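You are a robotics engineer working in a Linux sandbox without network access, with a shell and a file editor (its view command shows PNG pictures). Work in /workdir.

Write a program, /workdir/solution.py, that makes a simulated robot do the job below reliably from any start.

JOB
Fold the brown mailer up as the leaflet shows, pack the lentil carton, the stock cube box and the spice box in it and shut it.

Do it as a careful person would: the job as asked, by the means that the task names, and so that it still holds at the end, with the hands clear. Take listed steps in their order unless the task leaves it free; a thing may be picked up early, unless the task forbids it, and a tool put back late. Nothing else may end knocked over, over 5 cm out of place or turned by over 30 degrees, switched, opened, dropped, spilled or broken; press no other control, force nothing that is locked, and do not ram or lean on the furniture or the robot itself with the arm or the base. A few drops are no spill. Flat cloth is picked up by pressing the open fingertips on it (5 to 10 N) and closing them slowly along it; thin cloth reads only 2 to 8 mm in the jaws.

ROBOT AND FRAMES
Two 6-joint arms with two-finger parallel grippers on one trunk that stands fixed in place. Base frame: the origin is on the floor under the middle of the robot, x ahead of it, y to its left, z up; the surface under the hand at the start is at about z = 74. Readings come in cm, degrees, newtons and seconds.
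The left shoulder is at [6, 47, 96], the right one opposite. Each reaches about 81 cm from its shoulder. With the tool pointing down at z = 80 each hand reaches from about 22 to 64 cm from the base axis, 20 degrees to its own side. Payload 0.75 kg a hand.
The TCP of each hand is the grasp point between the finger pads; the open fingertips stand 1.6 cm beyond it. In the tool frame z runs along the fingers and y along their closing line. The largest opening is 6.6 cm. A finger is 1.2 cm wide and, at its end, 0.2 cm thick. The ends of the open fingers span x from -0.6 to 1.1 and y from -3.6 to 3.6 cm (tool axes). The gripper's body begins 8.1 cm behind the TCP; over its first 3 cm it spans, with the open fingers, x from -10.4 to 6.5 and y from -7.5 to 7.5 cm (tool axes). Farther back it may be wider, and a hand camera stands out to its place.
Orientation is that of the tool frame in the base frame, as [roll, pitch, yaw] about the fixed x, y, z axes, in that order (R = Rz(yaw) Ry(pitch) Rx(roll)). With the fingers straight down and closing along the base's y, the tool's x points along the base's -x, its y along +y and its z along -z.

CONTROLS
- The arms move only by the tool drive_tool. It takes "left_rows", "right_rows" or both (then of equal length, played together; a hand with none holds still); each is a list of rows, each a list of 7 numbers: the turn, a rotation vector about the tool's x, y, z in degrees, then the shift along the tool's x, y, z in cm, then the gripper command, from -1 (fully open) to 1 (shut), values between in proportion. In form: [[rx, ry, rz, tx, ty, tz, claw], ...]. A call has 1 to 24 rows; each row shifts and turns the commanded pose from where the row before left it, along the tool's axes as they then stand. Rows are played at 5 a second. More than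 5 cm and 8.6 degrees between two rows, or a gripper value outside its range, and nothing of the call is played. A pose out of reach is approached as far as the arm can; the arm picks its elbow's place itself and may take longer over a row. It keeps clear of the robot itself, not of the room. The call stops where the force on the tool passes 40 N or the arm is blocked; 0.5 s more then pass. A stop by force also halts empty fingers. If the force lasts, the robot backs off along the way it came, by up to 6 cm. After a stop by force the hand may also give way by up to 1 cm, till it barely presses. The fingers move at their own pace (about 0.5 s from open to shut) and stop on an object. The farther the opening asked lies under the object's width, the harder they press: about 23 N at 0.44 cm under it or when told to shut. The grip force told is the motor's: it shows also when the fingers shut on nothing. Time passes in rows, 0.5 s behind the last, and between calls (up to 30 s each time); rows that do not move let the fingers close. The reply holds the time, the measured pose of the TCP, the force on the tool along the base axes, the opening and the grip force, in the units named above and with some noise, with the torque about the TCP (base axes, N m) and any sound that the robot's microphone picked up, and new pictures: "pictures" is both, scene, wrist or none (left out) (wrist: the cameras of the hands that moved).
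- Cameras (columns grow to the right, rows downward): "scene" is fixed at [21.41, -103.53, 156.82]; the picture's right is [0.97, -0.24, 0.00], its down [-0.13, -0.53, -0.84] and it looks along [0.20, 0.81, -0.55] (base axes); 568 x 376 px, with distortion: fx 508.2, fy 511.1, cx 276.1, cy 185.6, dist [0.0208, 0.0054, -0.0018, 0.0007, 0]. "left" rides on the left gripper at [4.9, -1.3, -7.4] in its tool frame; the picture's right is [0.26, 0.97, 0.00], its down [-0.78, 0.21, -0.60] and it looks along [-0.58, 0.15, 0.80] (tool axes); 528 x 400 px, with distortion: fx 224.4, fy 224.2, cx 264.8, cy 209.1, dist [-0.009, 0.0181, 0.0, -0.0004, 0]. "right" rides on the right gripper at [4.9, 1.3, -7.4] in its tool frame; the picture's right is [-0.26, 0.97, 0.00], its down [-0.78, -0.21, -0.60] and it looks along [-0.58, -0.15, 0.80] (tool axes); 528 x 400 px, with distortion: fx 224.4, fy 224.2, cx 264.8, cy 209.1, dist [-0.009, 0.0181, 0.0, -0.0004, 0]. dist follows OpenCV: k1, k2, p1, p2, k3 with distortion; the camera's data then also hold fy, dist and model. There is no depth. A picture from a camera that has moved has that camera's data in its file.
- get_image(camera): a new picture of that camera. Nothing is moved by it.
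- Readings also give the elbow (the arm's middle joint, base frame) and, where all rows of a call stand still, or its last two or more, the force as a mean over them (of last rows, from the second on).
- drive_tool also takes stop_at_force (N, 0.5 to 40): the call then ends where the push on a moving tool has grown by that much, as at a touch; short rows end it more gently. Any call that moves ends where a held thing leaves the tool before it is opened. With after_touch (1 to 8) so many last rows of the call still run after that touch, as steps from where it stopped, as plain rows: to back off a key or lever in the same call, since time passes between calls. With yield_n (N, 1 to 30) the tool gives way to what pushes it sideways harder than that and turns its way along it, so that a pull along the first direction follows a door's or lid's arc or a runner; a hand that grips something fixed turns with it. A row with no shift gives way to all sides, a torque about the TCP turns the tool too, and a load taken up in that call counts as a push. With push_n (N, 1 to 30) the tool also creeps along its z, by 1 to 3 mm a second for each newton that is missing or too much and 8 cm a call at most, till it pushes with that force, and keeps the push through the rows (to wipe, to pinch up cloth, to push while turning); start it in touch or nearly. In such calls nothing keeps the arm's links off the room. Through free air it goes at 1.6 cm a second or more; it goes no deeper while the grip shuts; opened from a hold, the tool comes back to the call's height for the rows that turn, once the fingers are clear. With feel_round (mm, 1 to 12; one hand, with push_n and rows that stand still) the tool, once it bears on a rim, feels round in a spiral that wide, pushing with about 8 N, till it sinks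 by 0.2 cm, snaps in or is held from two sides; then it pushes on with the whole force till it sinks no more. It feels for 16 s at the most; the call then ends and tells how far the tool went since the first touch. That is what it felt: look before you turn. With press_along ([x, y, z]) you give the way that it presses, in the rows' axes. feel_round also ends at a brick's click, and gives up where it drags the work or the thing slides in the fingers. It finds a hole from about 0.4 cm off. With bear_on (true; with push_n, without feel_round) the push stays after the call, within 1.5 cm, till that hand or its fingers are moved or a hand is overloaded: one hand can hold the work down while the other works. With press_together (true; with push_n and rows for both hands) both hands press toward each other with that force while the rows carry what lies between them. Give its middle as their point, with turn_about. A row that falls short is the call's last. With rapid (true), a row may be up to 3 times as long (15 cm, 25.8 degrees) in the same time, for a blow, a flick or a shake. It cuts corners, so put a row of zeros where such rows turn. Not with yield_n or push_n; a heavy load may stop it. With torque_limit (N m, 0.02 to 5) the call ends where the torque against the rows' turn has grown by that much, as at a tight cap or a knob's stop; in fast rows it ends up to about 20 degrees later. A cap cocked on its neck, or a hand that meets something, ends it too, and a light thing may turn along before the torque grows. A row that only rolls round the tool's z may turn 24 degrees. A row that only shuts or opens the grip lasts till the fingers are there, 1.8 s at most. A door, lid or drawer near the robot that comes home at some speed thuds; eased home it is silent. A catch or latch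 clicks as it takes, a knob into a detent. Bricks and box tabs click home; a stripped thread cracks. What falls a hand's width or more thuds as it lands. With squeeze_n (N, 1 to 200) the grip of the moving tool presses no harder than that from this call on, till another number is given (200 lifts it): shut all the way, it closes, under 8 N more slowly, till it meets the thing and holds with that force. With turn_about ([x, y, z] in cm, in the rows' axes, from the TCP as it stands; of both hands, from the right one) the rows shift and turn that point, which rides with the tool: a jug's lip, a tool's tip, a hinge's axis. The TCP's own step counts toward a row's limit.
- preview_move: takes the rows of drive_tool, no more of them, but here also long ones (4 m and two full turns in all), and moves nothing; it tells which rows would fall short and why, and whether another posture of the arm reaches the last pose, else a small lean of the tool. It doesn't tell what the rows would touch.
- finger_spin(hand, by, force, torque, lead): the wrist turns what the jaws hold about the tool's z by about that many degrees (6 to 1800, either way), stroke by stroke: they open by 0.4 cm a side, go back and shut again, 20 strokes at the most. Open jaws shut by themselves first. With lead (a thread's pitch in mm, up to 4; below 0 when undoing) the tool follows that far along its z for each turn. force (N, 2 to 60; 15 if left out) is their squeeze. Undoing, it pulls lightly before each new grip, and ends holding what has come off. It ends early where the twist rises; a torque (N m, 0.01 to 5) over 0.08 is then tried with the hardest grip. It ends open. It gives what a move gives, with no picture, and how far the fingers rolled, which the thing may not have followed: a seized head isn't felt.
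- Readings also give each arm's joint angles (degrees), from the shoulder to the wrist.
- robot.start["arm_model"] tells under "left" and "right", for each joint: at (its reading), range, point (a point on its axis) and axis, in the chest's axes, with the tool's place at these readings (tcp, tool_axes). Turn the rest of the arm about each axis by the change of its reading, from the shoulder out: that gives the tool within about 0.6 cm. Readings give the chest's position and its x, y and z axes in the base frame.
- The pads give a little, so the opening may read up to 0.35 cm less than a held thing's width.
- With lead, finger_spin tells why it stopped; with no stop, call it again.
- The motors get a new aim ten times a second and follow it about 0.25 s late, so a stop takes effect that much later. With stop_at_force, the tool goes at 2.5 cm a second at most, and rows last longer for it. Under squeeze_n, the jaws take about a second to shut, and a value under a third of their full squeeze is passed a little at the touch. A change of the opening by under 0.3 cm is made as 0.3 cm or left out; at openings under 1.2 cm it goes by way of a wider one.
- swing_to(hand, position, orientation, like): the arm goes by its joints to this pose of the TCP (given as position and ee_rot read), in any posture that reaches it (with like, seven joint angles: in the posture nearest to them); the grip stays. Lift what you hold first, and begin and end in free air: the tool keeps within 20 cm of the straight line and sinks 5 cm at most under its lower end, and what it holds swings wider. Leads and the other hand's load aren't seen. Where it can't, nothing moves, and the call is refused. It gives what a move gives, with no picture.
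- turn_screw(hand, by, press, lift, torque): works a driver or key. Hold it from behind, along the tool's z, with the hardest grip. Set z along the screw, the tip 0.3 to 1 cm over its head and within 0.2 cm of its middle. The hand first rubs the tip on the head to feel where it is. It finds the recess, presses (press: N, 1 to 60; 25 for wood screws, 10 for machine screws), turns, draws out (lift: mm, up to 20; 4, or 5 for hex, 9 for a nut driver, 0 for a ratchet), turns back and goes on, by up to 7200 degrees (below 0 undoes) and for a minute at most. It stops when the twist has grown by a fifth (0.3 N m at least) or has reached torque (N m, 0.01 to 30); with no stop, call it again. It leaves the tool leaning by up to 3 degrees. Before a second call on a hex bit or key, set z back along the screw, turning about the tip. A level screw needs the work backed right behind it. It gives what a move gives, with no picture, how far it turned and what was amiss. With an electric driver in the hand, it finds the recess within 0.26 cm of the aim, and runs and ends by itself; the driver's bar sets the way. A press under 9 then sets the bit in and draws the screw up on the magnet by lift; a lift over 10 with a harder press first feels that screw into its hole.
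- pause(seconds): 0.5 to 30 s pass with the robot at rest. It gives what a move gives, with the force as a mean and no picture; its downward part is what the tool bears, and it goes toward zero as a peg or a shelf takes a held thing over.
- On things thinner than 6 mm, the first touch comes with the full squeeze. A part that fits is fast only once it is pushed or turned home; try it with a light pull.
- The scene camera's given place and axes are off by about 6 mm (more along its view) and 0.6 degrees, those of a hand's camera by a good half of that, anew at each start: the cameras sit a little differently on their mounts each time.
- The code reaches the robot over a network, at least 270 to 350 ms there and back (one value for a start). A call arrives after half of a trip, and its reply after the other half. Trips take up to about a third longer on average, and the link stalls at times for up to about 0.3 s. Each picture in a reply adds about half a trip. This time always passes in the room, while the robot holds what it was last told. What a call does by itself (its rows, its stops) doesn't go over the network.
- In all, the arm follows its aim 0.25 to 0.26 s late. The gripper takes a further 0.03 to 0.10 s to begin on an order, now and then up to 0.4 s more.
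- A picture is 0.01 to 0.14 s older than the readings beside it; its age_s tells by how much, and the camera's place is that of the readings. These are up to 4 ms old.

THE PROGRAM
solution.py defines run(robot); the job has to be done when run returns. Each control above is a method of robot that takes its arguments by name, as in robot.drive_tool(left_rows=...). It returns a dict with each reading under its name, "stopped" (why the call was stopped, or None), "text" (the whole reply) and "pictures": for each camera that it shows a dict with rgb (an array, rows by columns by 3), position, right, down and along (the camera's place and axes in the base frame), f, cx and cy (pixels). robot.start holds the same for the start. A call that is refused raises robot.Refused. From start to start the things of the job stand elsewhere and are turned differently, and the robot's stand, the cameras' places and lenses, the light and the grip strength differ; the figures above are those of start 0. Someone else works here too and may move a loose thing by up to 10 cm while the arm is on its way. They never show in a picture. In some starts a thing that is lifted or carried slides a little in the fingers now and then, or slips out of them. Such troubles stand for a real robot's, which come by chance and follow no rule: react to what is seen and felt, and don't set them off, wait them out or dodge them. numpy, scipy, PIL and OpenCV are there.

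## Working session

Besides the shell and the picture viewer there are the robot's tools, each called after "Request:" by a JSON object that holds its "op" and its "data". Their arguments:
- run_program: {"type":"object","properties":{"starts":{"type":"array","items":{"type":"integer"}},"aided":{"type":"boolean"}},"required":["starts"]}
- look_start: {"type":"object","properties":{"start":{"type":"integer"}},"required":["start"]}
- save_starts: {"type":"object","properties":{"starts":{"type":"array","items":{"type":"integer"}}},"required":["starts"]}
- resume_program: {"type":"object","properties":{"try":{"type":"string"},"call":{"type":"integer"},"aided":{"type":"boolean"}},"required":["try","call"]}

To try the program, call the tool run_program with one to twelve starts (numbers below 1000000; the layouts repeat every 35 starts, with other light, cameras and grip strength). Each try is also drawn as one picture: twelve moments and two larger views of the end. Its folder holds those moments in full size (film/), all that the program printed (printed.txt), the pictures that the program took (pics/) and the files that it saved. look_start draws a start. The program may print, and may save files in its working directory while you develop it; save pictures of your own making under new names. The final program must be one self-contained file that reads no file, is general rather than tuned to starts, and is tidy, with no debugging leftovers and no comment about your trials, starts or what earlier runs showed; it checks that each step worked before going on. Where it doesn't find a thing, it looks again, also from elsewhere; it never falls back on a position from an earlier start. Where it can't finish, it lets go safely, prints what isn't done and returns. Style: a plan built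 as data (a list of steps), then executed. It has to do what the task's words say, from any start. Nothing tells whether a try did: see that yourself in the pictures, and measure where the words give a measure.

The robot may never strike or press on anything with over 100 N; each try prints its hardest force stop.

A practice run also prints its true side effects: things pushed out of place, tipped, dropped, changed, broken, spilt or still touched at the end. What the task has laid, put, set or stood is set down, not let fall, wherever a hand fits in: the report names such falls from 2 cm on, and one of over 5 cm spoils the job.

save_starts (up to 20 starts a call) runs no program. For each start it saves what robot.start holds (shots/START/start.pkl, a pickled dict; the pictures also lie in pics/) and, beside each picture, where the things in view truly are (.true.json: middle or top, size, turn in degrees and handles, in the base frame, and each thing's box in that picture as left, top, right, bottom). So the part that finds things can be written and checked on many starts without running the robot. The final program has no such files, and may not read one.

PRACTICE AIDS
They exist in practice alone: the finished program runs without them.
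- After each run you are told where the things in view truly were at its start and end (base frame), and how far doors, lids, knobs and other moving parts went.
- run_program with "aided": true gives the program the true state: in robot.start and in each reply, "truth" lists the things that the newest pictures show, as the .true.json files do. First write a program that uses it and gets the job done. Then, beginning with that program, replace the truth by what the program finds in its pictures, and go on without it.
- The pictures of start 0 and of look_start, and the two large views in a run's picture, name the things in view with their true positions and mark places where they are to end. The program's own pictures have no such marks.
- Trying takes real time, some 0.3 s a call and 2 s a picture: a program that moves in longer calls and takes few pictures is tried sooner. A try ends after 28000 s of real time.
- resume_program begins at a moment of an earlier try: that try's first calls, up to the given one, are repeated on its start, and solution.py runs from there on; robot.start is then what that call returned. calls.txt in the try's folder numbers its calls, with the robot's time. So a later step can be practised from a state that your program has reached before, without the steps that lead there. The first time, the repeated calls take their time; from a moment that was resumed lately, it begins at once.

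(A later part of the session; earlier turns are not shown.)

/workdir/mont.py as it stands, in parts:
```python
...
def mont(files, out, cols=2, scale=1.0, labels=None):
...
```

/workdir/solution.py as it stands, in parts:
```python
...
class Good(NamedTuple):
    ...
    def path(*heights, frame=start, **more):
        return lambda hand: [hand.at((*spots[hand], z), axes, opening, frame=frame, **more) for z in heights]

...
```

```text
truly, parts that move: brown mailer right back ear turns from 90 (shut) to 0 (open) degrees: 0 at the start, -13.6 to 165.4 on the way, 89.5 at the end; brown mailer right outer wall turns from 90 (shut) to 0 (open) degrees: -0 at the start, -0.2 to 90.6 on the way, 89.6 at the end; brown mailer right wall top turns from 90 (shut) to 0 (open) degrees: 0 at the start, -0.1 to 98.8 on the way, 82.5 at the end; brown mailer back wall turns from 90 (shut) to 0 (open) degrees: -0 at the start, -0 to 148.2 on the way, 91.3 at the end; brown mailer right lid wing turns from 90 (shut) to 0 (open) degrees: 0 at the start, -1.5 to 164.7 on the way, 94.9 at the end; brown mailer right inner wall turns from 90 (shut) to 0 (open) degrees: 0 at the start, 0 to 104.9 on the way, 96.7 at the end; brown mailer lid turns from 90 (shut) to 0 (open) degrees: -0 at the start, -5.2 to 91 on the way, 91 at the end; brown mailer front wall turns from 90 (shut) to 0 (open) degrees: 0 at the start, 0 to 148.6 on the way, 89.1 at the end
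The mailer is folded, packed and shut.

start 1068: the program ran to its end; ended at 1336 s after 637 calls; force stops 0; side effects: none; picture: runs/101_start1068/film.png
truly, at the start (base frame, cm): brown mailer middle [30.1, -4.7, 74.1], turned -65.0 degrees; lentil carton middle [41.8, 26.2, 74.9], turned -90.0 degrees; brown mailer inside top [30.5, -4.5, 74.3], turned -65.0 degrees; stock cube box middle [50.8, 19.6, 74.9], turned -92.0 degrees; spice box middle [50.2, -14.4, 74.9], turned -92.0 degrees; brown mailer right outer wall middle [35.5, -16.3, 74.1], turned to -0.0 degrees (shut 90.0, open 0.0); brown mailer right wall top middle [36.8, -19.2, 74.1], turned to 0.0 degrees (shut 90.0, open 0.0); brown mailer right front ear middle [27.3, -19.3, 74.1], turned to -0.0 degrees (shut 90.0, open 0.0); brown mailer right inner wall middle [38.1, -22.1, 74.1], turned to 0.0 degrees (shut 90.0, open 0.0); brown mailer right back ear middle [43.1, -12.1, 74.1], turned to 0.0 degrees (shut 90.0, open 0.0); brown mailer front wall middle [22.2, -8.4, 74.1], turned to 0.0 degrees (shut 90.0, open 0.0); brown mailer left back ear middle [33.0, 9.9, 74.1], turned to 0.0 degrees (shut 90.0, open 0.0); brown mailer left inner wall middle [22.1, 12.7, 74.1], turned to 0.0 degrees (shut 90.0, open 0.0); brown mailer left wall top middle [23.5, 9.8, 74.1], turned to 0.0 degrees (shut 90.0, open 0.0); brown mailer left lid wing middle [41.6, 12.5, 74.1], turned to 0.0 degrees (shut 90.0, open 0.0); brown mailer back wall middle [38.1, -1.0, 74.1], turned to -0.0 degrees (shut 90.0, open 0.0)
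truly, at the end (base frame, cm): brown mailer right wall top middle [39.7, -8.4, 80.0], turned to 80.4 degrees (shut 90.0, open 0.0); brown mailer left wall top middle [39.5, 10.7, 80.0], turned to 83.1 degrees (shut 90.0, open 0.0); brown mailer right outer wall middle [39.7, -8.7, 77.1], turned to 89.6 degrees (shut 90.0, open 0.0); brown mailer left outer wall middle [39.5, 11.0, 77.1], turned to 89.6 degrees (shut 90.0, open 0.0); brown mailer right inner wall middle [39.7, -8.0, 77.2], turned to 98.8 degrees (shut 90.0, open 0.0); brown mailer left inner wall middle [39.5, 10.3, 77.2], turned to 96.2 degrees (shut 90.0, open 0.0); brown mailer right lid wing middle [39.6, -7.3, 77.6], turned to 96.6 degrees (shut 90.0, open 0.0); brown mailer left lid wing middle [39.5, 9.8, 77.6], turned to 91.6 degrees (shut 90.0, open 0.0); eight-sided hub middle [26.0, -38.5, 77.9], turned -90.0 degrees; brown mailer lid middle [39.6, 1.1, 79.7], turned to 91.0 degrees (shut 90.0, open 0.0); brown mailer front wall middle [33.6, 1.1, 77.0], turned to 89.1 degrees (shut 90.0, open 0.0); brown mailer tuck flap middle [33.9, 1.1, 76.9], turned to 88.6 degrees (shut 90.0, open 0.0); marble foot middle [40.0, -38.5, 76.7], turned -90.0 degrees; brown mailer back wall middle [45.4, 1.2, 77.1], turned to 91.3 degrees (shut 90.0, open 0.0); square post middle [54.5, -43.0, 75.2], turned -98.0 degrees; yoghurt maker cover middle [34.2, 56.0, 79.6], turned 180.0 degrees
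truly, parts that move: brown mailer right outer wall turns from 90 (shut) to 0 (open) degrees: -0 at the start, -0.2 to 90.5 on the way, 89.6 at the end; brown mailer right wall top turns from 90 (shut) to 0 (open) degrees: 0 at the start, -0.2 to 99 on the way, 80.4 at the end; brown mailer right front ear turns from 90 (shut) to 0 (open) degrees: -0 at the start, -36.5 to 162.1 on the way, 89.5 at the end; brown mailer right inner wall turns from 90 (shut) to 0 (open) degrees: 0 at the start, 0 to 109.9 on the way, 98.8 at the end; brown mailer right back ear turns from 90 (shut) to 0 (open) degrees: 0 at the start, -13.3 to 160 on the way, 89.5 at the end; brown mailer front wall turns from 90 (shut) to 0 (open) degrees: 0 at the start, 0 to 149 on the way, 89.1 at the end; brown mailer left back ear turns from 90 (shut) to 0 (open) degrees: 0 at the start, -37.4 to 161.4 on the way, 89.5 at the end; brown mailer left inner wall turns from 90 (shut) to 0 (open) degrees: 0 at the start, 0 to 109.2 on the way, 96.2 at the end
The mailer is folded, packed and shut.
```

```bash
cd /workdir && cmp solution.py old/final_101.py && echo same && wc -l solution.py && grep -nE "truth|pickle|open\(|imwrite|\.save\(|debug" solution.py | head; ls -d runs/101_* ; ls runs/101_start1057 runs/101_start1057/film; ls runs/101_start1057/pics | tail -8; cat mont.py
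```

```text
same
2044 solution.py
runs/101_start1057
runs/101_start1058
runs/101_start1059
runs/101_start1060
runs/101_start1061
runs/101_start1062
runs/101_start1063
runs/101_start1064
runs/101_start1065
runs/101_start1066
runs/101_start1067
runs/101_start1068
runs/101_start1057:
calls.txt
film
film.png
pics
printed.txt
solution.py

runs/101_start1057/film:
00_0s.png
01_63s.png
02_148s.png
03_243s.png
04_412s.png
05_566s.png
06_756s.png
07_939s.png
08_1061s.png
09_1211s.png
10_1395s.png
11_1465s.png
756_right.json
756_right.png
766_scene.json
766_scene.png
767_left.json
767_left.png
768_right.json
768_right.png
import sys, cv2, numpy as np
def mont(files, out, cols=2, scale=1.0, labels=None):
    ims=[cv2.imread(f) if isinstance(f,str) else f for f in files]
    ims=[cv2.resize(i,None,fx=scale,fy=scale,interpolation=cv2.INTER_CUBIC if scale>1 else cv2.INTER_AREA) for i in ims]
    h=max(i.shape[0] for i in ims); w=max(i.shape[1] for i in ims)
    rows=(len(ims)+cols-1)//cols
    M=np.zeros((rows*h,cols*w,3),np.uint8)
    for k,i in enumerate(ims):
        r,c=divmod(k,cols); M[r*h:r*h+i.shape[0],c*w:c*w+i.shape[1]]=i
        lab=labels[k] if labels else (files[k].split('/')[-1] if isinstance(files[k],str) else '')
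        cv2.putText(M,str(lab),(c*w+3,r*h+14),0,0.45,(0,0,0),3); cv2.putText(M,str(lab),(c*w+3,r*h+14),0,0.45,(0,255,255),1)
    cv2.imwrite(out,M)
if __name__=='__main__':
    mont(sys.argv[4:],sys.argv[1],int(sys.argv[2]),float(sys.argv[3]))
```

```bash
cd /workdir && for d in runs/101_*; do echo "== $d"; cat $d/printed.txt | tail -12; done
```

```text
== runs/101_start1057
The mailer is folded, packed and shut.
== runs/101_start1058
The mailer is folded, packed and shut.
== runs/101_start1059
The mailer is folded, packed and shut.
== runs/101_start1060
The mailer is folded, packed and shut.
== runs/101_start1061
The mailer is folded, packed and shut.
== runs/101_start1062
The mailer is folded, packed and shut.
== runs/101_start1063
The mailer is folded, packed and shut.
== runs/101_start1064
The mailer is folded, packed and shut.
== runs/101_start1065
The mailer is folded, packed and shut.
== runs/101_start1066
The mailer is folded, packed and shut.
== runs/101_start1067
The mailer is folded, packed and shut.
== runs/101_start1068
The mailer is folded, packed and shut.
```

```bash
cd /workdir && python3 - <<'E'
import glob,sys
from mont import mont
ds=sorted(glob.glob('runs/101_*'))
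fs=[sorted(glob.glob(d+'/film/*.png'))[-1] for d in ds]
mont(fs,'m101_end.png',3,0.9,[d[-4:] for d in ds])
for d in ds:
    print(d, sorted(f.split('/')[-1] for f in glob.glob(d+'/film/*.png')), len(open(d+'/calls.txt').readlines()))
E
cmp runs/101_start1057/solution.py solution.py && echo "same as tried"; grep -n "def " solution.py | sed -n 1,200p | awk -F'def ' '{print $2}' | cut -d'(' -f1 | tr '\n' ' '; head -5 runs/101_start1057/calls.txt; grep -ciE "left the tool|slip|thud" runs/101_*/calls.txt
```

```text
runs/101_start1057 ['00_0s.png', '01_63s.png', '02_148s.png', '03_243s.png', '04_412s.png', '05_566s.png', '06_756s.png', '07_939s.png', '08_1061s.png', '09_1211s.png', '10_1395s.png', '11_1465s.png'] 719
runs/101_start1058 ['00_0s.png', '01_51s.png', '02_125s.png', '03_222s.png', '04_354s.png', '05_517s.png', '06_654s.png', '07_856s.png', '08_949s.png', '09_1105s.png', '10_1278s.png', '11_1344s.png'] 661
runs/101_start1059 ['00_0s.png', '01_64s.png', '02_110s.png', '03_229s.png', '04_370s.png', '05_486s.png', '06_605s.png', '07_768s.png', '08_889s.png', '09_1084s.png', '10_1212s.png', '11_1277s.png'] 603
runs/101_start1060 ['00_0s.png', '01_62s.png', '02_114s.png', '03_207s.png', '04_379s.png', '05_498s.png', '06_634s.png', '07_817s.png', '08_989s.png', '09_1156s.png', '10_1280s.png', '11_1352s.png'] 635
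runs/101_start1061 ['00_0s.png', '01_64s.png', '02_123s.png', '03_204s.png', '04_356s.png', '05_465s.png', '06_672s.png', '07_839s.png', '08_968s.png', '09_1121s.png', '10_1280s.png', '11_1333s.png'] 631
runs/101_start1062 ['00_0s.png', '01_65s.png', '02_120s.png', '03_240s.png', '04_395s.png', '05_528s.png', '06_694s.png', '07_877s.png', '08_1000s.png', '09_1219s.png', '10_1326s.png', '11_1397s.png'] 649
runs/101_start1063 ['00_0s.png', '01_58s.png', '02_115s.png', '03_201s.png', '04_371s.png', '05_464s.png', '06_611s.png', '07_768s.png', '08_927s.png', '09_1072s.png', '10_1204s.png', '11_1255s.png'] 605
runs/101_start1064 ['00_0s.png', '01_65s.png', '02_123s.png', '03_213s.png', '04_383s.png', '05_525s.png', '06_639s.png', '07_827s.png', '08_961s.png', '09_1106s.png', '10_1232s.png', '11_1300s.png'] 597
runs/101_start1065 ['00_0s.png', '01_64s.png', '02_119s.png', '03_250s.png', '04_395s.png', '05_540s.png', '06_679s.png', '07_860s.png', '08_979s.png', '09_1182s.png', '10_1319s.png', '11_1397s.png'] 670
runs/101_start1066 ['00_0s.png', '01_63s.png', '02_121s.png', '03_217s.png', '04_373s.png', '05_489s.png', '06_695s.png', '07_875s.png', '08_1001s.png', '09_1161s.png', '10_1292s.png', '11_1362s.png'] 631
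runs/101_start1067 ['00_0s.png', '01_61s.png', '02_129s.png', '03_228s.png', '04_410s.png', '05_528s.png', '06_745s.png', '07_914s.png', '08_1039s.png', '09_1191s.png', '10_1348s.png', '11_1403s.png'] 712
runs/101_start1068 ['00_0s.png', '01_65s.png', '02_119s.png', '03_215s.png', '04_383s.png', '05_502s.png', '06_638s.png', '07_826s.png', '08_967s.png', '09_1124s.png', '10_1264s.png', '11_1336s.png'] 637
same as tried
vec unit sind cosd turn rotvec rot_x rot_y rot_z nearest_rotation __init__ __matmul__ inverse out into nudged yaw shifted toward on_table near least_squares climb both_halves make_panels panel_frames outline_raster in_panel panel_edges first_hit __init__ work_area white_balance table_and_card_warmth on_level project rays inside sample normals given_frame camera_gains find_steps finger_edges fit_mount gaps skyline measure_skyline read_frame roll_pitch_yaw __init__ read chain nominal solve levers friction lead slip true_tool joints_for posture_for margin command_for row_to tip __init__ take note_box picture planned_tip sample_paths play command move swing forget_aims settle tool_axes posture __init__ other at here fingertip is_over_box is_clear held_up shortfall can_reach go swing both top_view find_blank fit_camera gaps add_view calibrate unpack misfits survey is_surveyed mailer_rims mailer_mask rough_fit score fine_fit unpack gaps make_ready look good_evidence fit_good outline score search_good find_good hover take_good put_good over set_aside margin is_aside slot corners_in_box gap_sides way_in enter leave look_inside way_from can_carry_in draw_clear on_top bring_to_hand pack is_packed make_gap beside has_gap in_way_of_wings close_up astride has_room_for_wings on_panel let_set press_floor lift_off leave_floor over_rim press_rim leave_rim drag_blank path drag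 move lift_edge outer inner raise_wall grip swung under fold_ears behind square_walls roll_side scoop raised lead astride press_home seat_sides slide_box contact bend_flap on_flap fold_wing behind on_goods tuck_flap pinch bend approach shut_lid on_lid folded check creased turned_in check wing_in check placed check is_locked is_shut goods_steps 1 0.3 s get_image
2 0.8 s get_image
3 1.3 s get_image
4 1.8 s get_image
5 2.3 s get_image
runs/101_start1057/calls.txt:0
runs/101_start1058/calls.txt:0
runs/101_start1059/calls.txt:0
runs/101_start1060/calls.txt:0
runs/101_start1061/calls.txt:0
runs/101_start1062/calls.txt:0
runs/101_start1063/calls.txt:0
runs/101_start1064/calls.txt:0
runs/101_start1065/calls.txt:0
runs/101_start1066/calls.txt:0
runs/101_start1067/calls.txt:0
runs/101_start1068/calls.txt:0
```

View /workdir/m101_end.png

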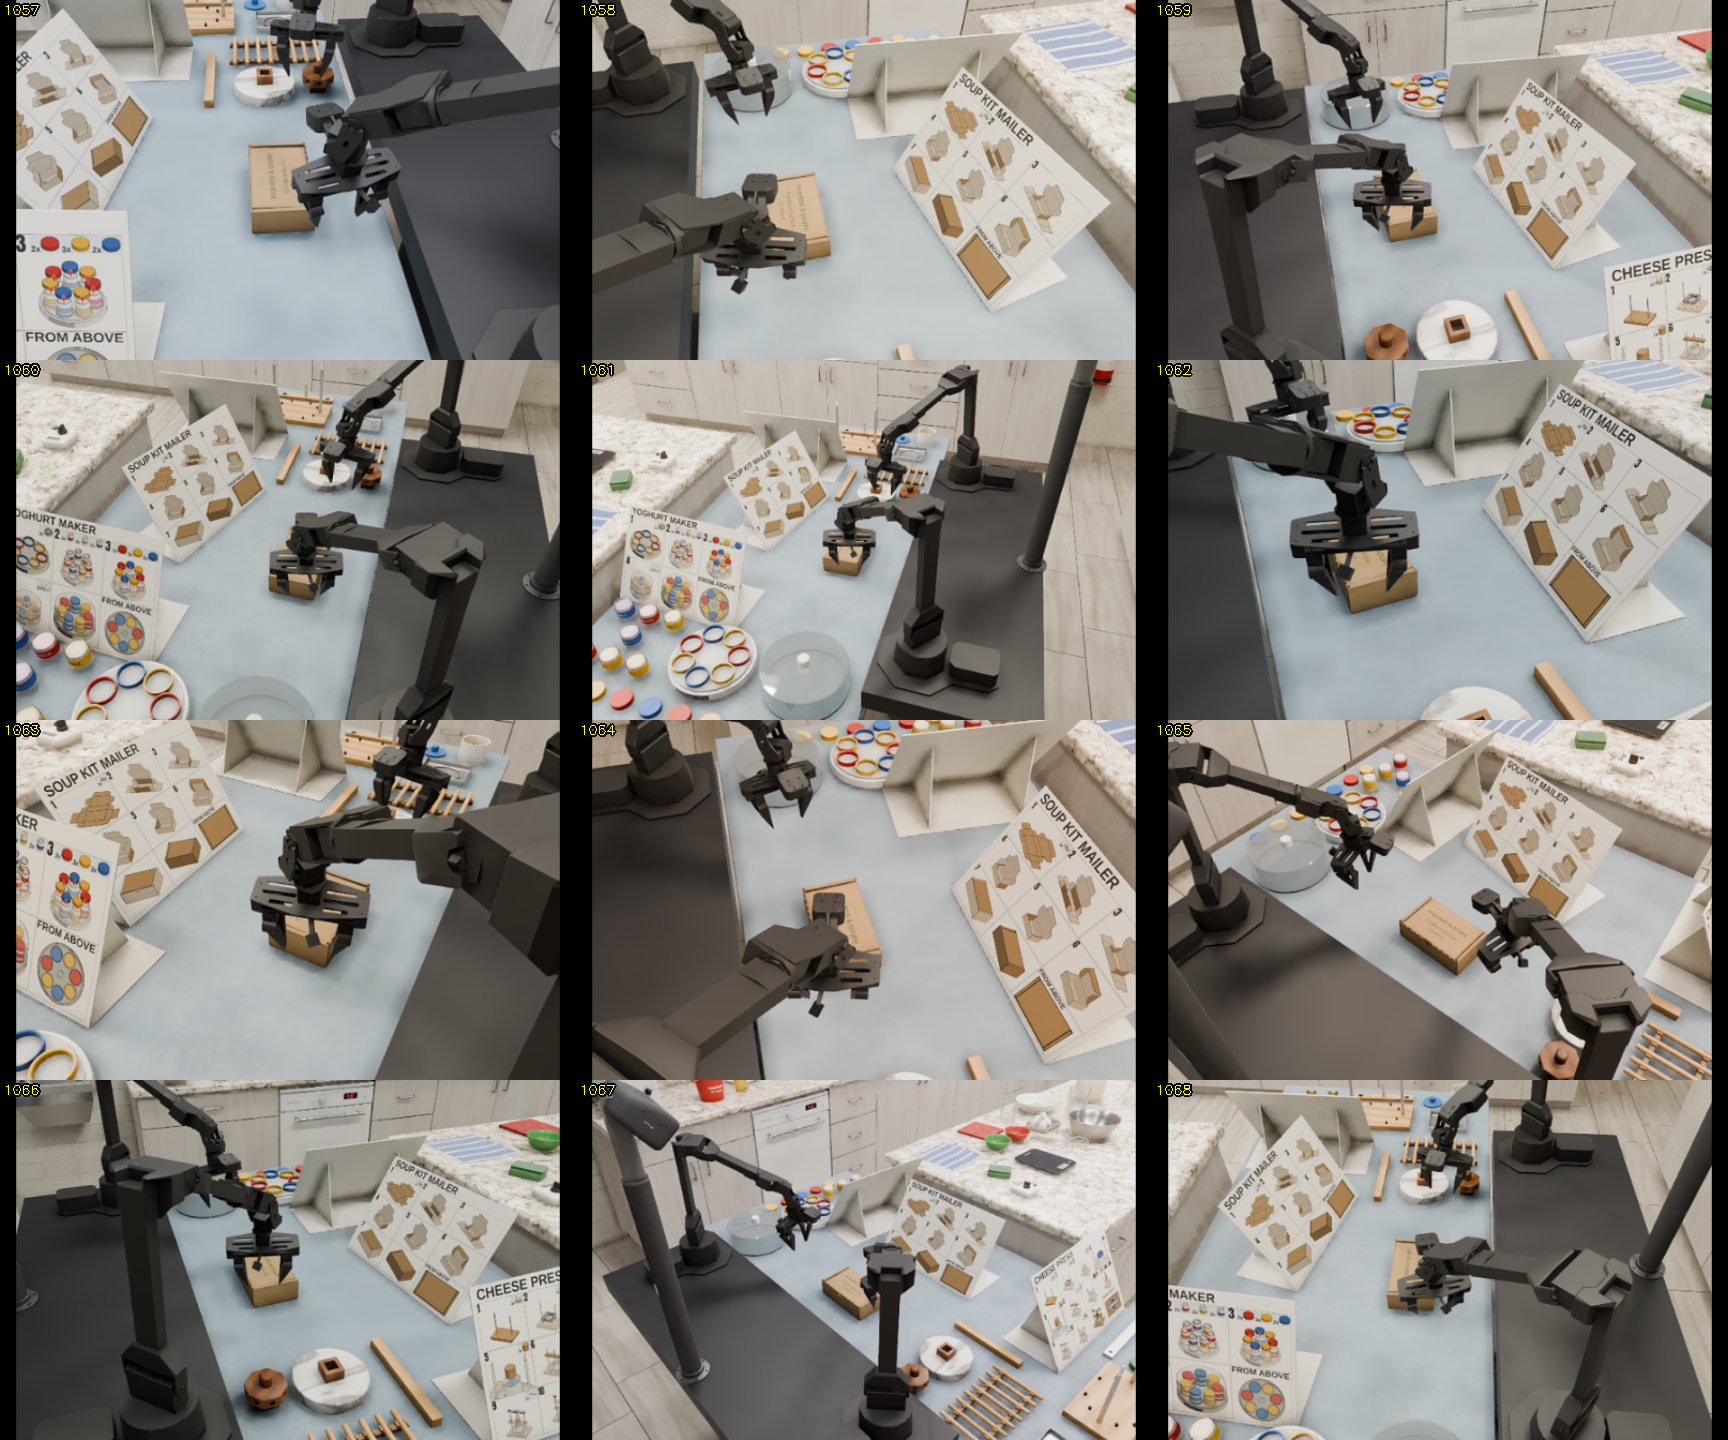

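```bash
cd /workdir && python3 - <<'E'
import glob,sys,os,re
from mont import mont
ds=sorted(glob.glob('runs/101_*'))
def pics(d):
    fs=[f for f in glob.glob(d+'/pics/*.png')]
    fs.sort(key=lambda f:int(os.path.basename(f).split('_')[0]))
    return fs
last=[]
for d in ds:
    fs=[f for f in pics(d) if 'scene' not in f]
    print(d,len(fs),[os.path.basename(f) for f in fs[-6:]])
    last.append(fs[-1])
mont(last,'m101_last.png',4,0.8,[d[-4:] for d in ds])
mont([sorted(glob.glob(d+'/film/*.png'))[8] for d in ds],'m101_f8.png',3,0.9,[d[-4:] for d in ds])
E
sed -n '/^def goods_steps/,$p' solution.py
```

```text
runs/101_start1057 92 ['736_left.png', '737_right.png', '755_left.png', '756_right.png', '767_left.png', '768_right.png']
runs/101_start1058 84 ['679_left.png', '680_right.png', '691_left.png', '692_right.png', '710_left.png', '711_right.png']
runs/101_start1059 85 ['621_left.png', '622_right.png', '632_left.png', '633_right.png', '651_left.png', '652_right.png']
runs/101_start1060 84 ['648_left.png', '649_right.png', '659_left.png', '660_right.png', '681_left.png', '682_right.png']
runs/101_start1061 86 ['653_left.png', '654_right.png', '658_left.png', '659_right.png', '677_left.png', '678_right.png']
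runs/101_start1062 86 ['665_left.png', '666_right.png', '677_left.png', '678_right.png', '696_left.png', '697_right.png']
runs/101_start1063 84 ['627_left.png', '628_right.png', '632_left.png', '633_right.png', '651_left.png', '652_right.png']
runs/101_start1064 83 ['613_left.png', '614_right.png', '624_left.png', '625_right.png', '643_left.png', '644_right.png']
runs/101_start1065 93 ['678_left.png', '679_right.png', '689_left.png', '690_right.png', '717_left.png', '718_right.png']
runs/101_start1066 85 ['647_left.png', '648_right.png', '659_left.png', '660_right.png', '678_left.png', '679_right.png']
runs/101_start1067 96 ['731_left.png', '732_right.png', '736_left.png', '737_right.png', '758_left.png', '759_right.png']
runs/101_start1068 83 ['648_left.png', '649_right.png', '661_left.png', '662_right.png', '683_left.png', '684_right.png']
def goods_steps(words, action, check, goods):
    return [Step(words.format(good.name), action, (good,), partial(check, good=good), 5) for good in goods]


# Where the mailer has to lie for the hands to reach: x, y and turn in the base frame.
FIRST_PLACE, SECOND_PLACE, THIRD_PLACE, PACKING_PLACE = (33.8, 1.5, 14), (42.2, 3.8, 1), (41.5, 10.5, 0), (38.5, 1, 0)
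CLOSE = (1.7, 6)

# Least, usual and most angle of a crease.
LIFTED, STANDING, TURNED_IN, SQUARE = (10, 16, 40), (70, 83, 100), (55, 93, 120), (80, 90, 98)
RIM_TOP, RIM_INSIDE, WING_IN = (50, 88, 120), (60, 92, 145), (42, 95, 130)

PLAN = [
    Step("find the blank", survey, (), is_surveyed),
    *goods_steps("set the {} aside", set_aside, is_aside, GOODS),
    Step("slide the blank between the hands", drag_blank, (FIRST_PLACE,), placed(FIRST_PLACE), 7),
    Step("lift the right side's edge", lift_edge, ("right", 0, -21.97, 42), folded(right_inner=LIFTED), 5, CLOSE),
    Step("lift the right front ear", lift_edge, ("right", -8.6, -15.03, 40), folded(right_front_ear=LIFTED), 5, CLOSE),
    Step("lift the left side's edge", lift_edge, ("left", 0, -21.97, 42), folded(left_inner=LIFTED), 5, CLOSE),
    Step("lift the left back ear", lift_edge, ("left", 8.6, -15.03, 37), folded(left_back_ear=LIFTED), 5, CLOSE),
    Step("raise the back wall", raise_wall, ("left", "back", 28, ((-3, 0), (70, 35, 0), 5)),
         folded(back=STANDING, lid=(-15, 0, 15), left_back_ear=(-40, 0, 40), right_back_ear=(-40, -10, 40)), 3, CLOSE),
    Step("slide the blank outward", drag_blank, (SECOND_PLACE,), placed(SECOND_PLACE), 7),
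    Step("raise the front wall", raise_wall, ("right", "front", 5, ((-1.2, -1), (82, 20, 0), 3.6)),
         folded(front=STANDING, left_front_ear=(-40, -5, 40), right_front_ear=(-40, 0, 40))),
    Step("fold the right ears in", fold_ears, ("right",), turned_in("right")),
    Step("fold the left ears in", fold_ears, ("left",), turned_in("left")),
    Step("push the walls upright", square_walls, (), folded(front=(76, 88, 98), back=SQUARE)),
    Step("roll the left side in", roll_side, ("left",),
         creased("left tabs", left_outer=SQUARE, left_top=RIM_TOP, left_inner=RIM_INSIDE), 4),
    Step("slide the box to the left", slide_box, (THIRD_PLACE,), placed(THIRD_PLACE, 1.5, 4), 4),
    Step("roll the right side in", roll_side, ("right",),
         creased("right tabs", right_outer=SQUARE, right_top=RIM_TOP, right_inner=RIM_INSIDE), 4),
    Step("press the sides home", seat_sides, (), is_locked),
    Step("slide the box between the hands", slide_box, (PACKING_PLACE,), placed(PACKING_PLACE), 4),
    *goods_steps("pack the {}", pack, is_packed, (LENTILS, STOCK)),
    Step("make room between them", make_gap, (), has_gap),
    *goods_steps("pack the {}", pack, is_packed, (SPICE,)),
    Step("make room for the wings", close_up, (), has_room_for_wings, 8),
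    Step("crease the tuck flap", bend_flap, (), creased("flap", flap=(45, FLAP_REST, 75))),
    Step("fold the left wing in", fold_wing, ("left",), wing_in("left")),
    Step("fold the right wing in", fold_wing, ("right",), wing_in("right")),
    Step("set the box straight", slide_box, (PACKING_PLACE,), placed(PACKING_PLACE, 1.5, 4), 4),
    Step("shut the lid", shut_lid, (), is_shut, 4, (1.7, 4.5)),
]


def lower_load(hand):
    """Brings a good that is still in the fingers down till it rests on something."""
    good, hand.holds = hand.holds, None
    if good and hand.arm.width > good.width - 1:
        hand.go(hand.here((0.65 - hand.fingertip(Y)[2]) * Z, pace=0.5), stop_at_force=10)


def back_off(cell):
    """Lets go of everything and draws both hands back into free air, the one that holds the mailer down last."""
    for hand in sorted(cell.hands.values(), key=lambda hand: hand.name not in cell.moved):
        if hand.is_clear:
            continue
        for move in (lambda: lower_load(hand),
                     lambda: hand.go(hand.here(opening=WIDEST), squeeze_n=200),
                     lambda: hand.go(hand.here(0.5 * Z, pace=0.5), hand.here(0.5 * Z, back=7)),
                     lambda: hand.go(hand.here((0, -4, max(0, 13 - hand.fingertip(Y)[2]))))):
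            with suppress(Failed, cell.robot.Refused):
                move()


def carry_out(cell, step, placing=None):
    """Does a step till its check passes; returns what was amiss if it never does.

    If the mailer has left its place meanwhile, the last step that placed it is done again first.
    """
    trouble = None
    for _ in range(step.tries):
        if placing and not near(cell.box, on_table(*placing.arguments[0]), *step.slack):
            carry_out(cell, placing)
        trouble = "it does not look right"
        try:
            step.action(cell, *step.arguments)
        except (Failed, cell.robot.Refused) as error:
            trouble = str(error)
            back_off(cell)
        try:
            if step.check(cell):
                return None
        except (Failed, cell.robot.Refused) as error:
            trouble = str(error)
            back_off(cell)
    return trouble


def run(robot):
    cell, placing = Cell(robot), None
    for number, step in enumerate(PLAN):
        places = step.action in (drag_blank, slide_box)
        trouble = carry_out(cell, step, None if places else placing)
        if trouble:
            print(f"Could not {step.words}: {trouble}.")
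            print("Not done: " + "; ".join(left.words for left in PLAN[number:]) + ".")
            return
        placing = step if places else placing
    print("The mailer is folded, packed and shut.")
```

View /workdir/m101_last.png

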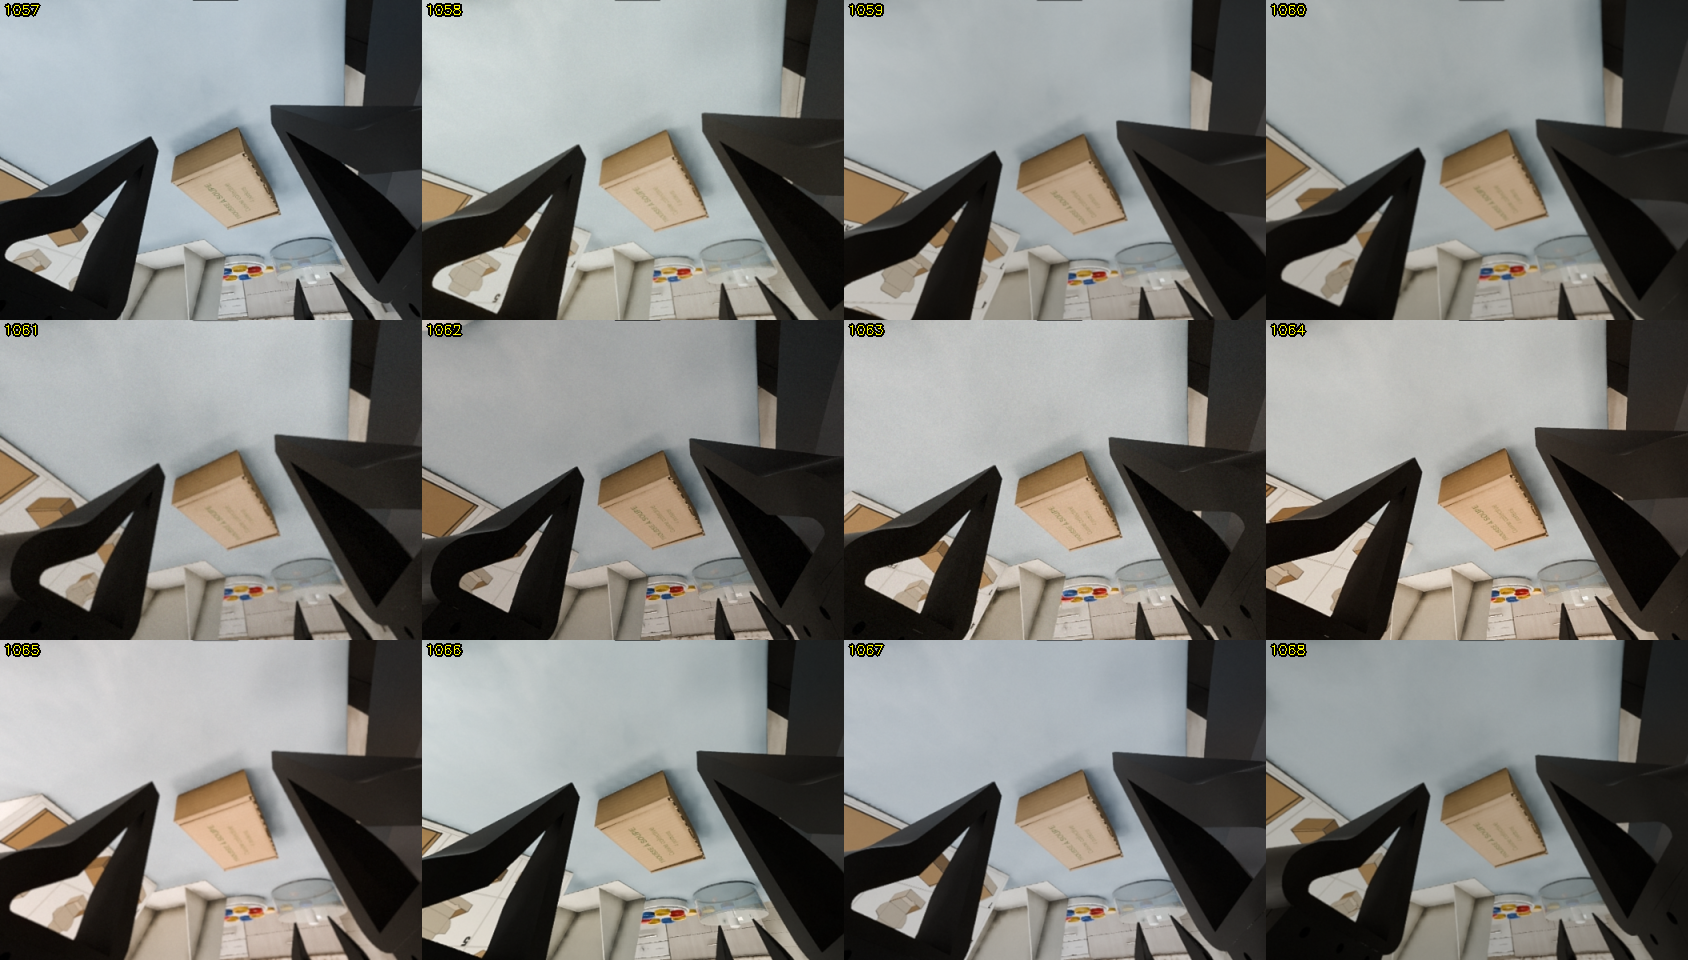

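```bash
cd /workdir && python3 - <<'E'
import glob,sys,os,re
from mont import mont
ds=sorted(glob.glob('runs/101_*'))
def pics(d):
    fs=[f for f in glob.glob(d+'/pics/*.png')]
    fs.sort(key=lambda f:int(os.path.basename(f).split('_')[0]))
    return fs
for d in ds:
    fs=pics(d)
    num=lambda f:int(os.path.basename(f).split('_')[0])
    scenes={num(f) for f in fs if 'scene' in f}
    single=[os.path.basename(f)[:-4] for f in fs if 'scene' not in f and not (num(f)-1 in scenes or num(f)-2 in scenes)]
    print(d[-4:],len(scenes),single)
E
sed -n '/^def take_good/,/^def set_aside/p;/^def look_inside/,/^def way_from/p;/^def pack/,/^def make_gap/p' solution.py; sed -n 400,420p runs/101_start1057/calls.txt
```

```text
1057 37 ['000_left', '000_right', '010_left', '011_right', '013_left', '014_right', '017_left', '018_right', '020_left', '021_right', '024_left', '025_right', '040_left', '042_left', '065_left', '068_left', '091_right', '095_right', '332_right', '360_left', '525_left', '527_left', '542_right', '548_left', '551_left', '568_right', '588_right', '593_right', '597_right', '613_right', '647_right', '661_right', '697_left', '720_right']
1058 35 ['000_left', '000_right', '010_left', '011_right', '013_left', '014_right', '017_left', '018_right', '020_left', '021_right', '024_left', '025_right', '036_left', '040_left', '054_left', '057_left', '082_left', '086_left', '104_right', '109_right', '304_right', '327_left', '470_left', '472_left', '489_right', '494_left', '498_left', '518_right', '542_right', '547_right', '549_right', '565_right', '600_right', '618_right', '653_left', '674_right']
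1059 34 ['000_left', '000_right', '010_left', '011_right', '013_left', '014_right', '017_left', '018_right', '020_left', '021_right', '024_left', '025_right', '036_left', '039_left', '062_left', '065_left', '087_right', '090_right', '291_right', '317_left', '454_left', '456_left', '469_right', '476_left', '478_left', '496_right', '514_right', '519_right', '521_right', '534_right', '561_right', '595_left', '616_right']
1060 34 ['000_left', '000_right', '010_left', '011_right', '013_left', '014_right', '017_left', '018_right', '020_left', '021_right', '024_left', '025_right', '036_left', '039_left', '059_left', '062_left', '077_right', '082_right', '292_right', '315_left', '449_left', '451_left', '468_right', '474_left', '476_left', '494_right', '514_right', '519_right', '521_right', '536_right', '566_right', '584_right', '621_left', '643_right']
1061 35 ['000_left', '000_right', '010_left', '011_right', '013_left', '014_right', '017_left', '018_right', '020_left', '021_right', '024_left', '025_right', '036_left', '039_left', '058_left', '061_left', '087_right', '090_right', '321_right', '347_left', '485_left', '487_left', '505_right', '510_left', '513_left', '535_right', '556_right', '563_right', '565_right', '578_right', '591_right', '627_left', '648_right']
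1062 35 ['000_left', '000_right', '010_left', '011_right', '013_left', '014_right', '017_left', '018_right', '020_left', '021_right', '024_left', '025_right', '039_left', '043_left', '064_left', '082_left', '084_left', '112_right', '114_right', '308_right', '330_left', '469_left', '471_left', '488_right', '496_left', '498_left', '515_right', '535_right', '540_right', '542_right', '561_right', '591_right', '607_right', '639_left', '660_right']
1063 34 ['000_left', '000_right', '010_left', '011_right', '013_left', '014_right', '017_left', '018_right', '020_left', '021_right', '024_left', '025_right', '036_left', '039_left', '060_left', '068_left', '088_right', '090_right', '300_right', '325_left', '455_left', '457_left', '470_right', '475_left', '477_left', '496_right', '518_right', '525_right', '527_right', '542_right', '570_right', '603_left', '622_right']
1064 34 ['000_left', '000_right', '010_left', '011_right', '013_left', '014_right', '017_left', '018_right', '020_left', '021_right', '024_left', '025_right', '036_left', '039_left', '064_left', '068_left', '090_right', '093_right', '289_right', '317_left', '450_left', '452_left', '467_right', '472_left', '474_left', '488_right', '511_right', '516_right', '518_right', '529_right', '556_right', '588_left', '608_right']
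1065 35 ['000_left', '000_right', '010_left', '011_right', '013_left', '014_right', '017_left', '018_right', '020_left', '021_right', '024_left', '025_right', '039_left', '041_left', '065_left', '068_left', '090_right', '092_right', '303_right', '326_left', '476_left', '478_left', '494_right', '499_left', '501_left', '512_right', '514_right', '519_left', '521_left', '537_right', '560_right', '570_right', '572_right', '594_right', '620_right', '654_left', '673_right']
1066 34 ['000_left', '000_right', '010_left', '011_right', '013_left', '014_right', '017_left', '018_right', '020_left', '021_right', '024_left', '025_right', '036_left', '039_left', '061_left', '064_left', '087_right', '090_right', '301_right', '325_left', '465_left', '467_left', '487_right', '495_left', '497_left', '514_right', '538_right', '543_right', '545_right', '557_right', '589_right', '623_left', '642_right']
1067 39 ['000_left', '000_right', '010_left', '011_right', '013_left', '014_right', '017_left', '018_right', '020_left', '021_right', '024_left', '025_right', '036_left', '042_left', '067_left', '070_left', '073_left', '076_left', '096_right', '099_right', '109_right', '113_right', '366_right', '392_left', '531_left', '533_left', '551_right', '558_left', '560_left', '577_right', '601_right', '606_right', '608_right', '626_right', '657_right', '674_right', '707_left', '726_right']
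1068 34 ['000_left', '000_right', '010_left', '011_right', '013_left', '014_right', '017_left', '018_right', '020_left', '021_right', '024_left', '025_right', '037_left', '040_left', '065_left', '070_left', '090_right', '093_right', '293_right', '318_left', '456_left', '459_left', '475_right', '483_left', '485_left', '503_right', '528_right', '533_right', '535_right', '559_right', '586_right', '623_left', '643_right']
def take_good(cell, good, axes, low=0.0):
    """Comes down on the good, watching that it stays where it is, and grips it across its width."""
    hand, place = cell.hands[good.hand], cell.goods[good]
    if good not in cell.inside:
        hand.swing(hover(hand, axes, place, 12))
    for back in (7, 2.5):
        hand.go(hover(hand, axes, place, back, opening=WIDEST), settle=0.2)
        seen, share = fit_good(cell, cell.picture(hand.name), good, place)
        if share < 0.3 or np.linalg.norm(seen.p - place.p) > (3 if back > 3 else 1.5):
            raise Failed(f"the {good.name} is no longer where it was")
        place = cell.goods[good] = seen
    opening = min(WIDEST, good.width + 1.3)
    hand.go(hover(hand, axes, place, 2, opening=opening), settle=0.15)
    hand.go(hover(hand, axes, place.nudged([0, 0, low, 0, 0, 0]), 0)._replace(pace=0.7), settle=0.15)
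    hand.go(hand.here(opening=0), squeeze_n=GRIP)
    if abs(hand.arm.width - good.width + 0.1) > 0.45:
        raise Failed(f"the {good.name} is not between the fingers")
    hand.holds = good


def put_good(cell, good, axes, place, low=0.0, opening=1.2, way_back=()):
    """Lowers the good till it rests there, lets go and lifts the fingers clear of it.

    With a way back, a good that comes down on top of something is returned to where it was taken.
    """
    hand = cell.hands[good.hand]

    def over(height, **more):
        return hand.at((0, 0, 0.65 + low + height), axes, frame=place, **more)
    hand.go(over(2.3, pace=1.5), settle=0.12, carrying=True)
    hand.go(over(0.5, pace=0.6), over(-0.1, pace=0.3), carrying=True)
    if way_back and hand.held_up > 1:
        hand.go(over(2.3, pace=0.6), *way_back, carrying=True)
        put_good(cell, good, axes, cell.goods[good], low)
        raise Failed(f"something lies where the {good.name} is to go")
    hand.go(hand.here(opening=min(WIDEST, good.width + opening)), squeeze_n=200)
    cell.goods[good], hand.holds = place, None
    hand.go(over(2.5, pace=1), over(OVER_WALLS))


def set_aside(cell, good, ample=20):
def look_inside(cell, goods):
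    """Finds these goods in the mailer from above, and tells whether they are all there."""
    hand = cell.hands["right"]
    leave(hand.other)
    for spot in ((-1.5, 0, 11), (-3, -1.5, 12.5)):
        enter(hand)
        hand.go(hand.at(spot, PACKING, WIDEST))
        picture = cell.picture(hand.name)
        box, _, share = fine_fit([picture], rough_fit([picture], cell.box, cell.angles, {})[0], cell.angles, {}, {})
        if share > 0.3:
            cell.note_box(box)
        else:
            leave(hand)
            look(cell)
        fits = {good: max((fit_good(cell, picture, good, slot(cell, y)) for y in (-5, 0, 5)), key=lambda fit: fit[1])
                for good in goods}
        cell.inside = [good for good, (place, share) in fits.items()
                       if share > 0.3 and in_panel("floor", cell.box.into(place.p))]
        cell.goods.update({good: fits[good][0] for good in cell.inside})
        if len(cell.inside) == len(goods):
            break
    leave(hand)
    return len(cell.inside) == len(goods)


def way_from(hand, place):
def pack(cell, good):
    """Lays the good on the mailer's floor; the last one goes into the gap between the others."""
    hand, place, low, opening = cell.hands[good.hand], slot(cell, good.slot), 0.0, 0.9
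    if good is SPICE:
        place, low, opening = slot(cell, np.mean(gap_sides(cell))), 0.4, 0.45
    if good in cell.inside:
        enter(hand)
        take_good(cell, good, PACKING, low)
        route = [hand.at((-0.6, 0, OVER_WALLS), PACKING, pace=1, frame=cell.goods[good])]
    else:
        bring_to_hand(cell, good)
        take_good(cell, good, PACKING, low)
        route = way_from(hand, cell.goods[good])
    route.append(hand.at((-0.6, 0, OVER_WALLS), PACKING, frame=place))
    hand.go(*route, carrying=True)
    put_good(cell, good, PACKING, place, low + 0.3 * (good is SPICE), opening, route[::-1])


def is_packed(cell, good):
    """Whether the good lies on the floor near its place, clear of where the flap comes down."""
    if not look_inside(cell, GOODS[:GOODS.index(good) + 1]):
        return False
    corners = corners_in_box(cell, good)
    return (abs(corners[:, :2] - (0.4, 0)) < (5.6, 9.2)).all() and abs(corners[:, 1].mean() - good.slot) < 2.2


def make_gap(cell):
400 815.2 s drive_tool
401 819.0 s pause
402 821.4 s drive_tool
403 822.6 s drive_tool
404 823.7 s swing_to
405 824.7 s swing_to
406 826.5 s drive_tool
407 827.8 s drive_tool
408 829.0 s drive_tool
409 830.8 s drive_tool
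410 832.5 s drive_tool
411 835.3 s pause
412 836.3 s drive_tool
413 838.0 s drive_tool
414 839.6 s drive_tool
415 841.4 s drive_tool
416 843.2 s drive_tool
417 844.3 s drive_tool
418 845.3 s drive_tool
419 847.1 s drive_tool
420 851.9 s drive_tool
```

```bash
cd /workdir && python3 - <<'E'
from mont import mont
L={1057:'661',1058:'618',1059:'561',1060:'584',1061:'591',1062:'607',1063:'570',1064:'556',1065:'620',1066:'589',1067:'674',1068:'586'}
mont([f'runs/101_start{k}/pics/{v}_right.png' for k,v in L.items()],'m101_in.png',4,0.8,list(L))
X=[(1062,'043_left'),(1062,'064_left'),(1062,'082_left'),(1062,'084_left'),
   (1065,'499_left'),(1065,'501_left'),(1065,'512_right'),(1065,'514_right'),(1065,'519_left'),(1065,'521_left'),
   (1058,'054_left'),(1058,'057_left'),(1058,'082_left'),(1058,'086_left'),
   (1067,'067_left'),(1067,'070_left'),(1067,'073_left'),(1067,'076_left'),(1067,'096_right'),(1067,'099_right'),(1067,'109_right'),(1067,'113_right')]
mont([f'runs/101_start{k}/pics/{v}.png' for k,v in X],'m101_re.png',5,0.62,[f'{k} {v}' for k,v in X])
E
sed -n '500,520p' runs/101_start1065/calls.txt; echo; sed -n '56,84p' runs/101_start1058/calls.txt; echo; sed -n '98,112p' runs/101_start1067/calls.txt; echo; sed -n '62,84p' runs/101_start1062/calls.txt; sed -n '/^def set_aside/,/^def slot/p' solution.py
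```

```text
500 1039.2 s drive_tool
501 1040.2 s drive_tool
502 1041.3 s drive_tool
503 1042.4 s drive_tool
504 1043.6 s drive_tool
505 1044.6 s drive_tool
506 1048.3 s drive_tool
507 1049.4 s drive_tool
508 1050.4 s drive_tool
509 1051.5 s drive_tool
510 1052.5 s drive_tool
511 1055.0 s drive_tool
512 1058.3 s drive_tool
513 1059.5 s drive_tool
514 1059.9 s get_image
515 1064.4 s drive_tool
516 1064.7 s get_image
517 1068.0 s swing_to
518 1068.3 s get_image
519 1071.9 s swing_to
520 1073.4 s drive_tool

56 66.8 s drive_tool
57 67.9 s drive_tool
58 68.9 s drive_tool
59 70.0 s drive_tool
60 71.0 s drive_tool
61 73.2 s drive_tool
62 74.2 s drive_tool
63 76.3 s drive_tool
64 78.1 s swing_to
65 79.3 s drive_tool
66 79.6 s get_image
67 80.2 s get_image
68 82.8 s swing_to
69 84.0 s drive_tool
70 84.3 s get_image
71 85.8 s drive_tool
72 86.8 s drive_tool
73 87.1 s get_image
74 88.8 s drive_tool
75 90.3 s drive_tool
76 92.4 s drive_tool
77 95.2 s drive_tool
78 96.3 s drive_tool
79 98.3 s drive_tool
80 99.3 s drive_tool
81 101.4 s drive_tool
82 103.2 s swing_to
83 104.5 s drive_tool
84 104.8 s get_image

98 118.1 s drive_tool
99 119.7 s drive_tool
100 121.9 s drive_tool
101 122.9 s drive_tool
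102 123.9 s drive_tool
103 124.9 s drive_tool
104 125.9 s drive_tool
105 127.0 s drive_tool
106 128.8 s drive_tool
107 130.4 s drive_tool
108 132.5 s drive_tool
109 134.4 s swing_to
110 135.6 s drive_tool
111 135.9 s get_image
112 139.3 s drive_tool

62 84.0 s swing_to
63 84.4 s get_image
64 85.0 s get_image
65 87.6 s swing_to
66 89.1 s drive_tool
67 90.2 s drive_tool
68 91.4 s drive_tool
69 92.5 s drive_tool
70 92.8 s get_image
71 94.3 s drive_tool
72 94.8 s get_image
73 96.1 s drive_tool
74 97.2 s drive_tool
75 98.2 s drive_tool
76 99.3 s drive_tool
77 100.4 s drive_tool
78 101.4 s drive_tool
79 103.0 s drive_tool
80 104.7 s drive_tool
81 106.9 s drive_tool
82 108.0 s drive_tool
83 109.1 s drive_tool
84 110.1 s drive_tool
def set_aside(cell, good, ample=20):
    """Moves the good out of the room that the folding takes; the hand leans to keep ample degrees of joint travel."""
    hand, aside = cell.hands[good.hand], on_table(*good.aside)
    place = find_good(cell, good)
    if near(place, aside, 2.0, 15):
        return

    def margin(choice):
        skew, lean = choice
        poses = [hover(hand, (heading, lean, 0), spot, back) for heading, spot in ((skew, place), (0, aside))
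                 for back in (0, 7)]
        liking = 1 - 0.005 * abs(lean - 14) - 0.035 * abs(skew)
        return min(ample * liking, *(hand.arm.margin(pose.tip) for pose in poses))
    skew, lean = max(((skew, lean) for skew in (0, 15, -15) for lean in (0, 8, 15, 22, 30, 38, 44)), key=margin)
    if margin((skew, lean)) < 1:
        raise Failed(f"the {good.name} is out of reach")
    take_good(cell, good, (skew, lean, 0))
    hand.go(hand.here(2.8 * Z, pace=1), hand.at((0, 0, 3.4), (0, lean, 0), frame=aside), carrying=True)
    put_good(cell, good, (0, lean, 0), aside)


def is_aside(cell, good):
    make_ready(cell.hands[good.hand])
    return near(find_good(cell, good), on_table(*good.aside), 2.5, 20)


# ---------------------------------------------------------------- packing

GAP = (2.3, -3.5)  # the y to which the inner sides of the first two goods are pushed
NO_ROOM = 8.5  # from this y of a good's edge on, no fingertip fits between it and the side wall
OUTSIDE = ((-5, -24, 15), PACKING)


def slot(cell, y):
```

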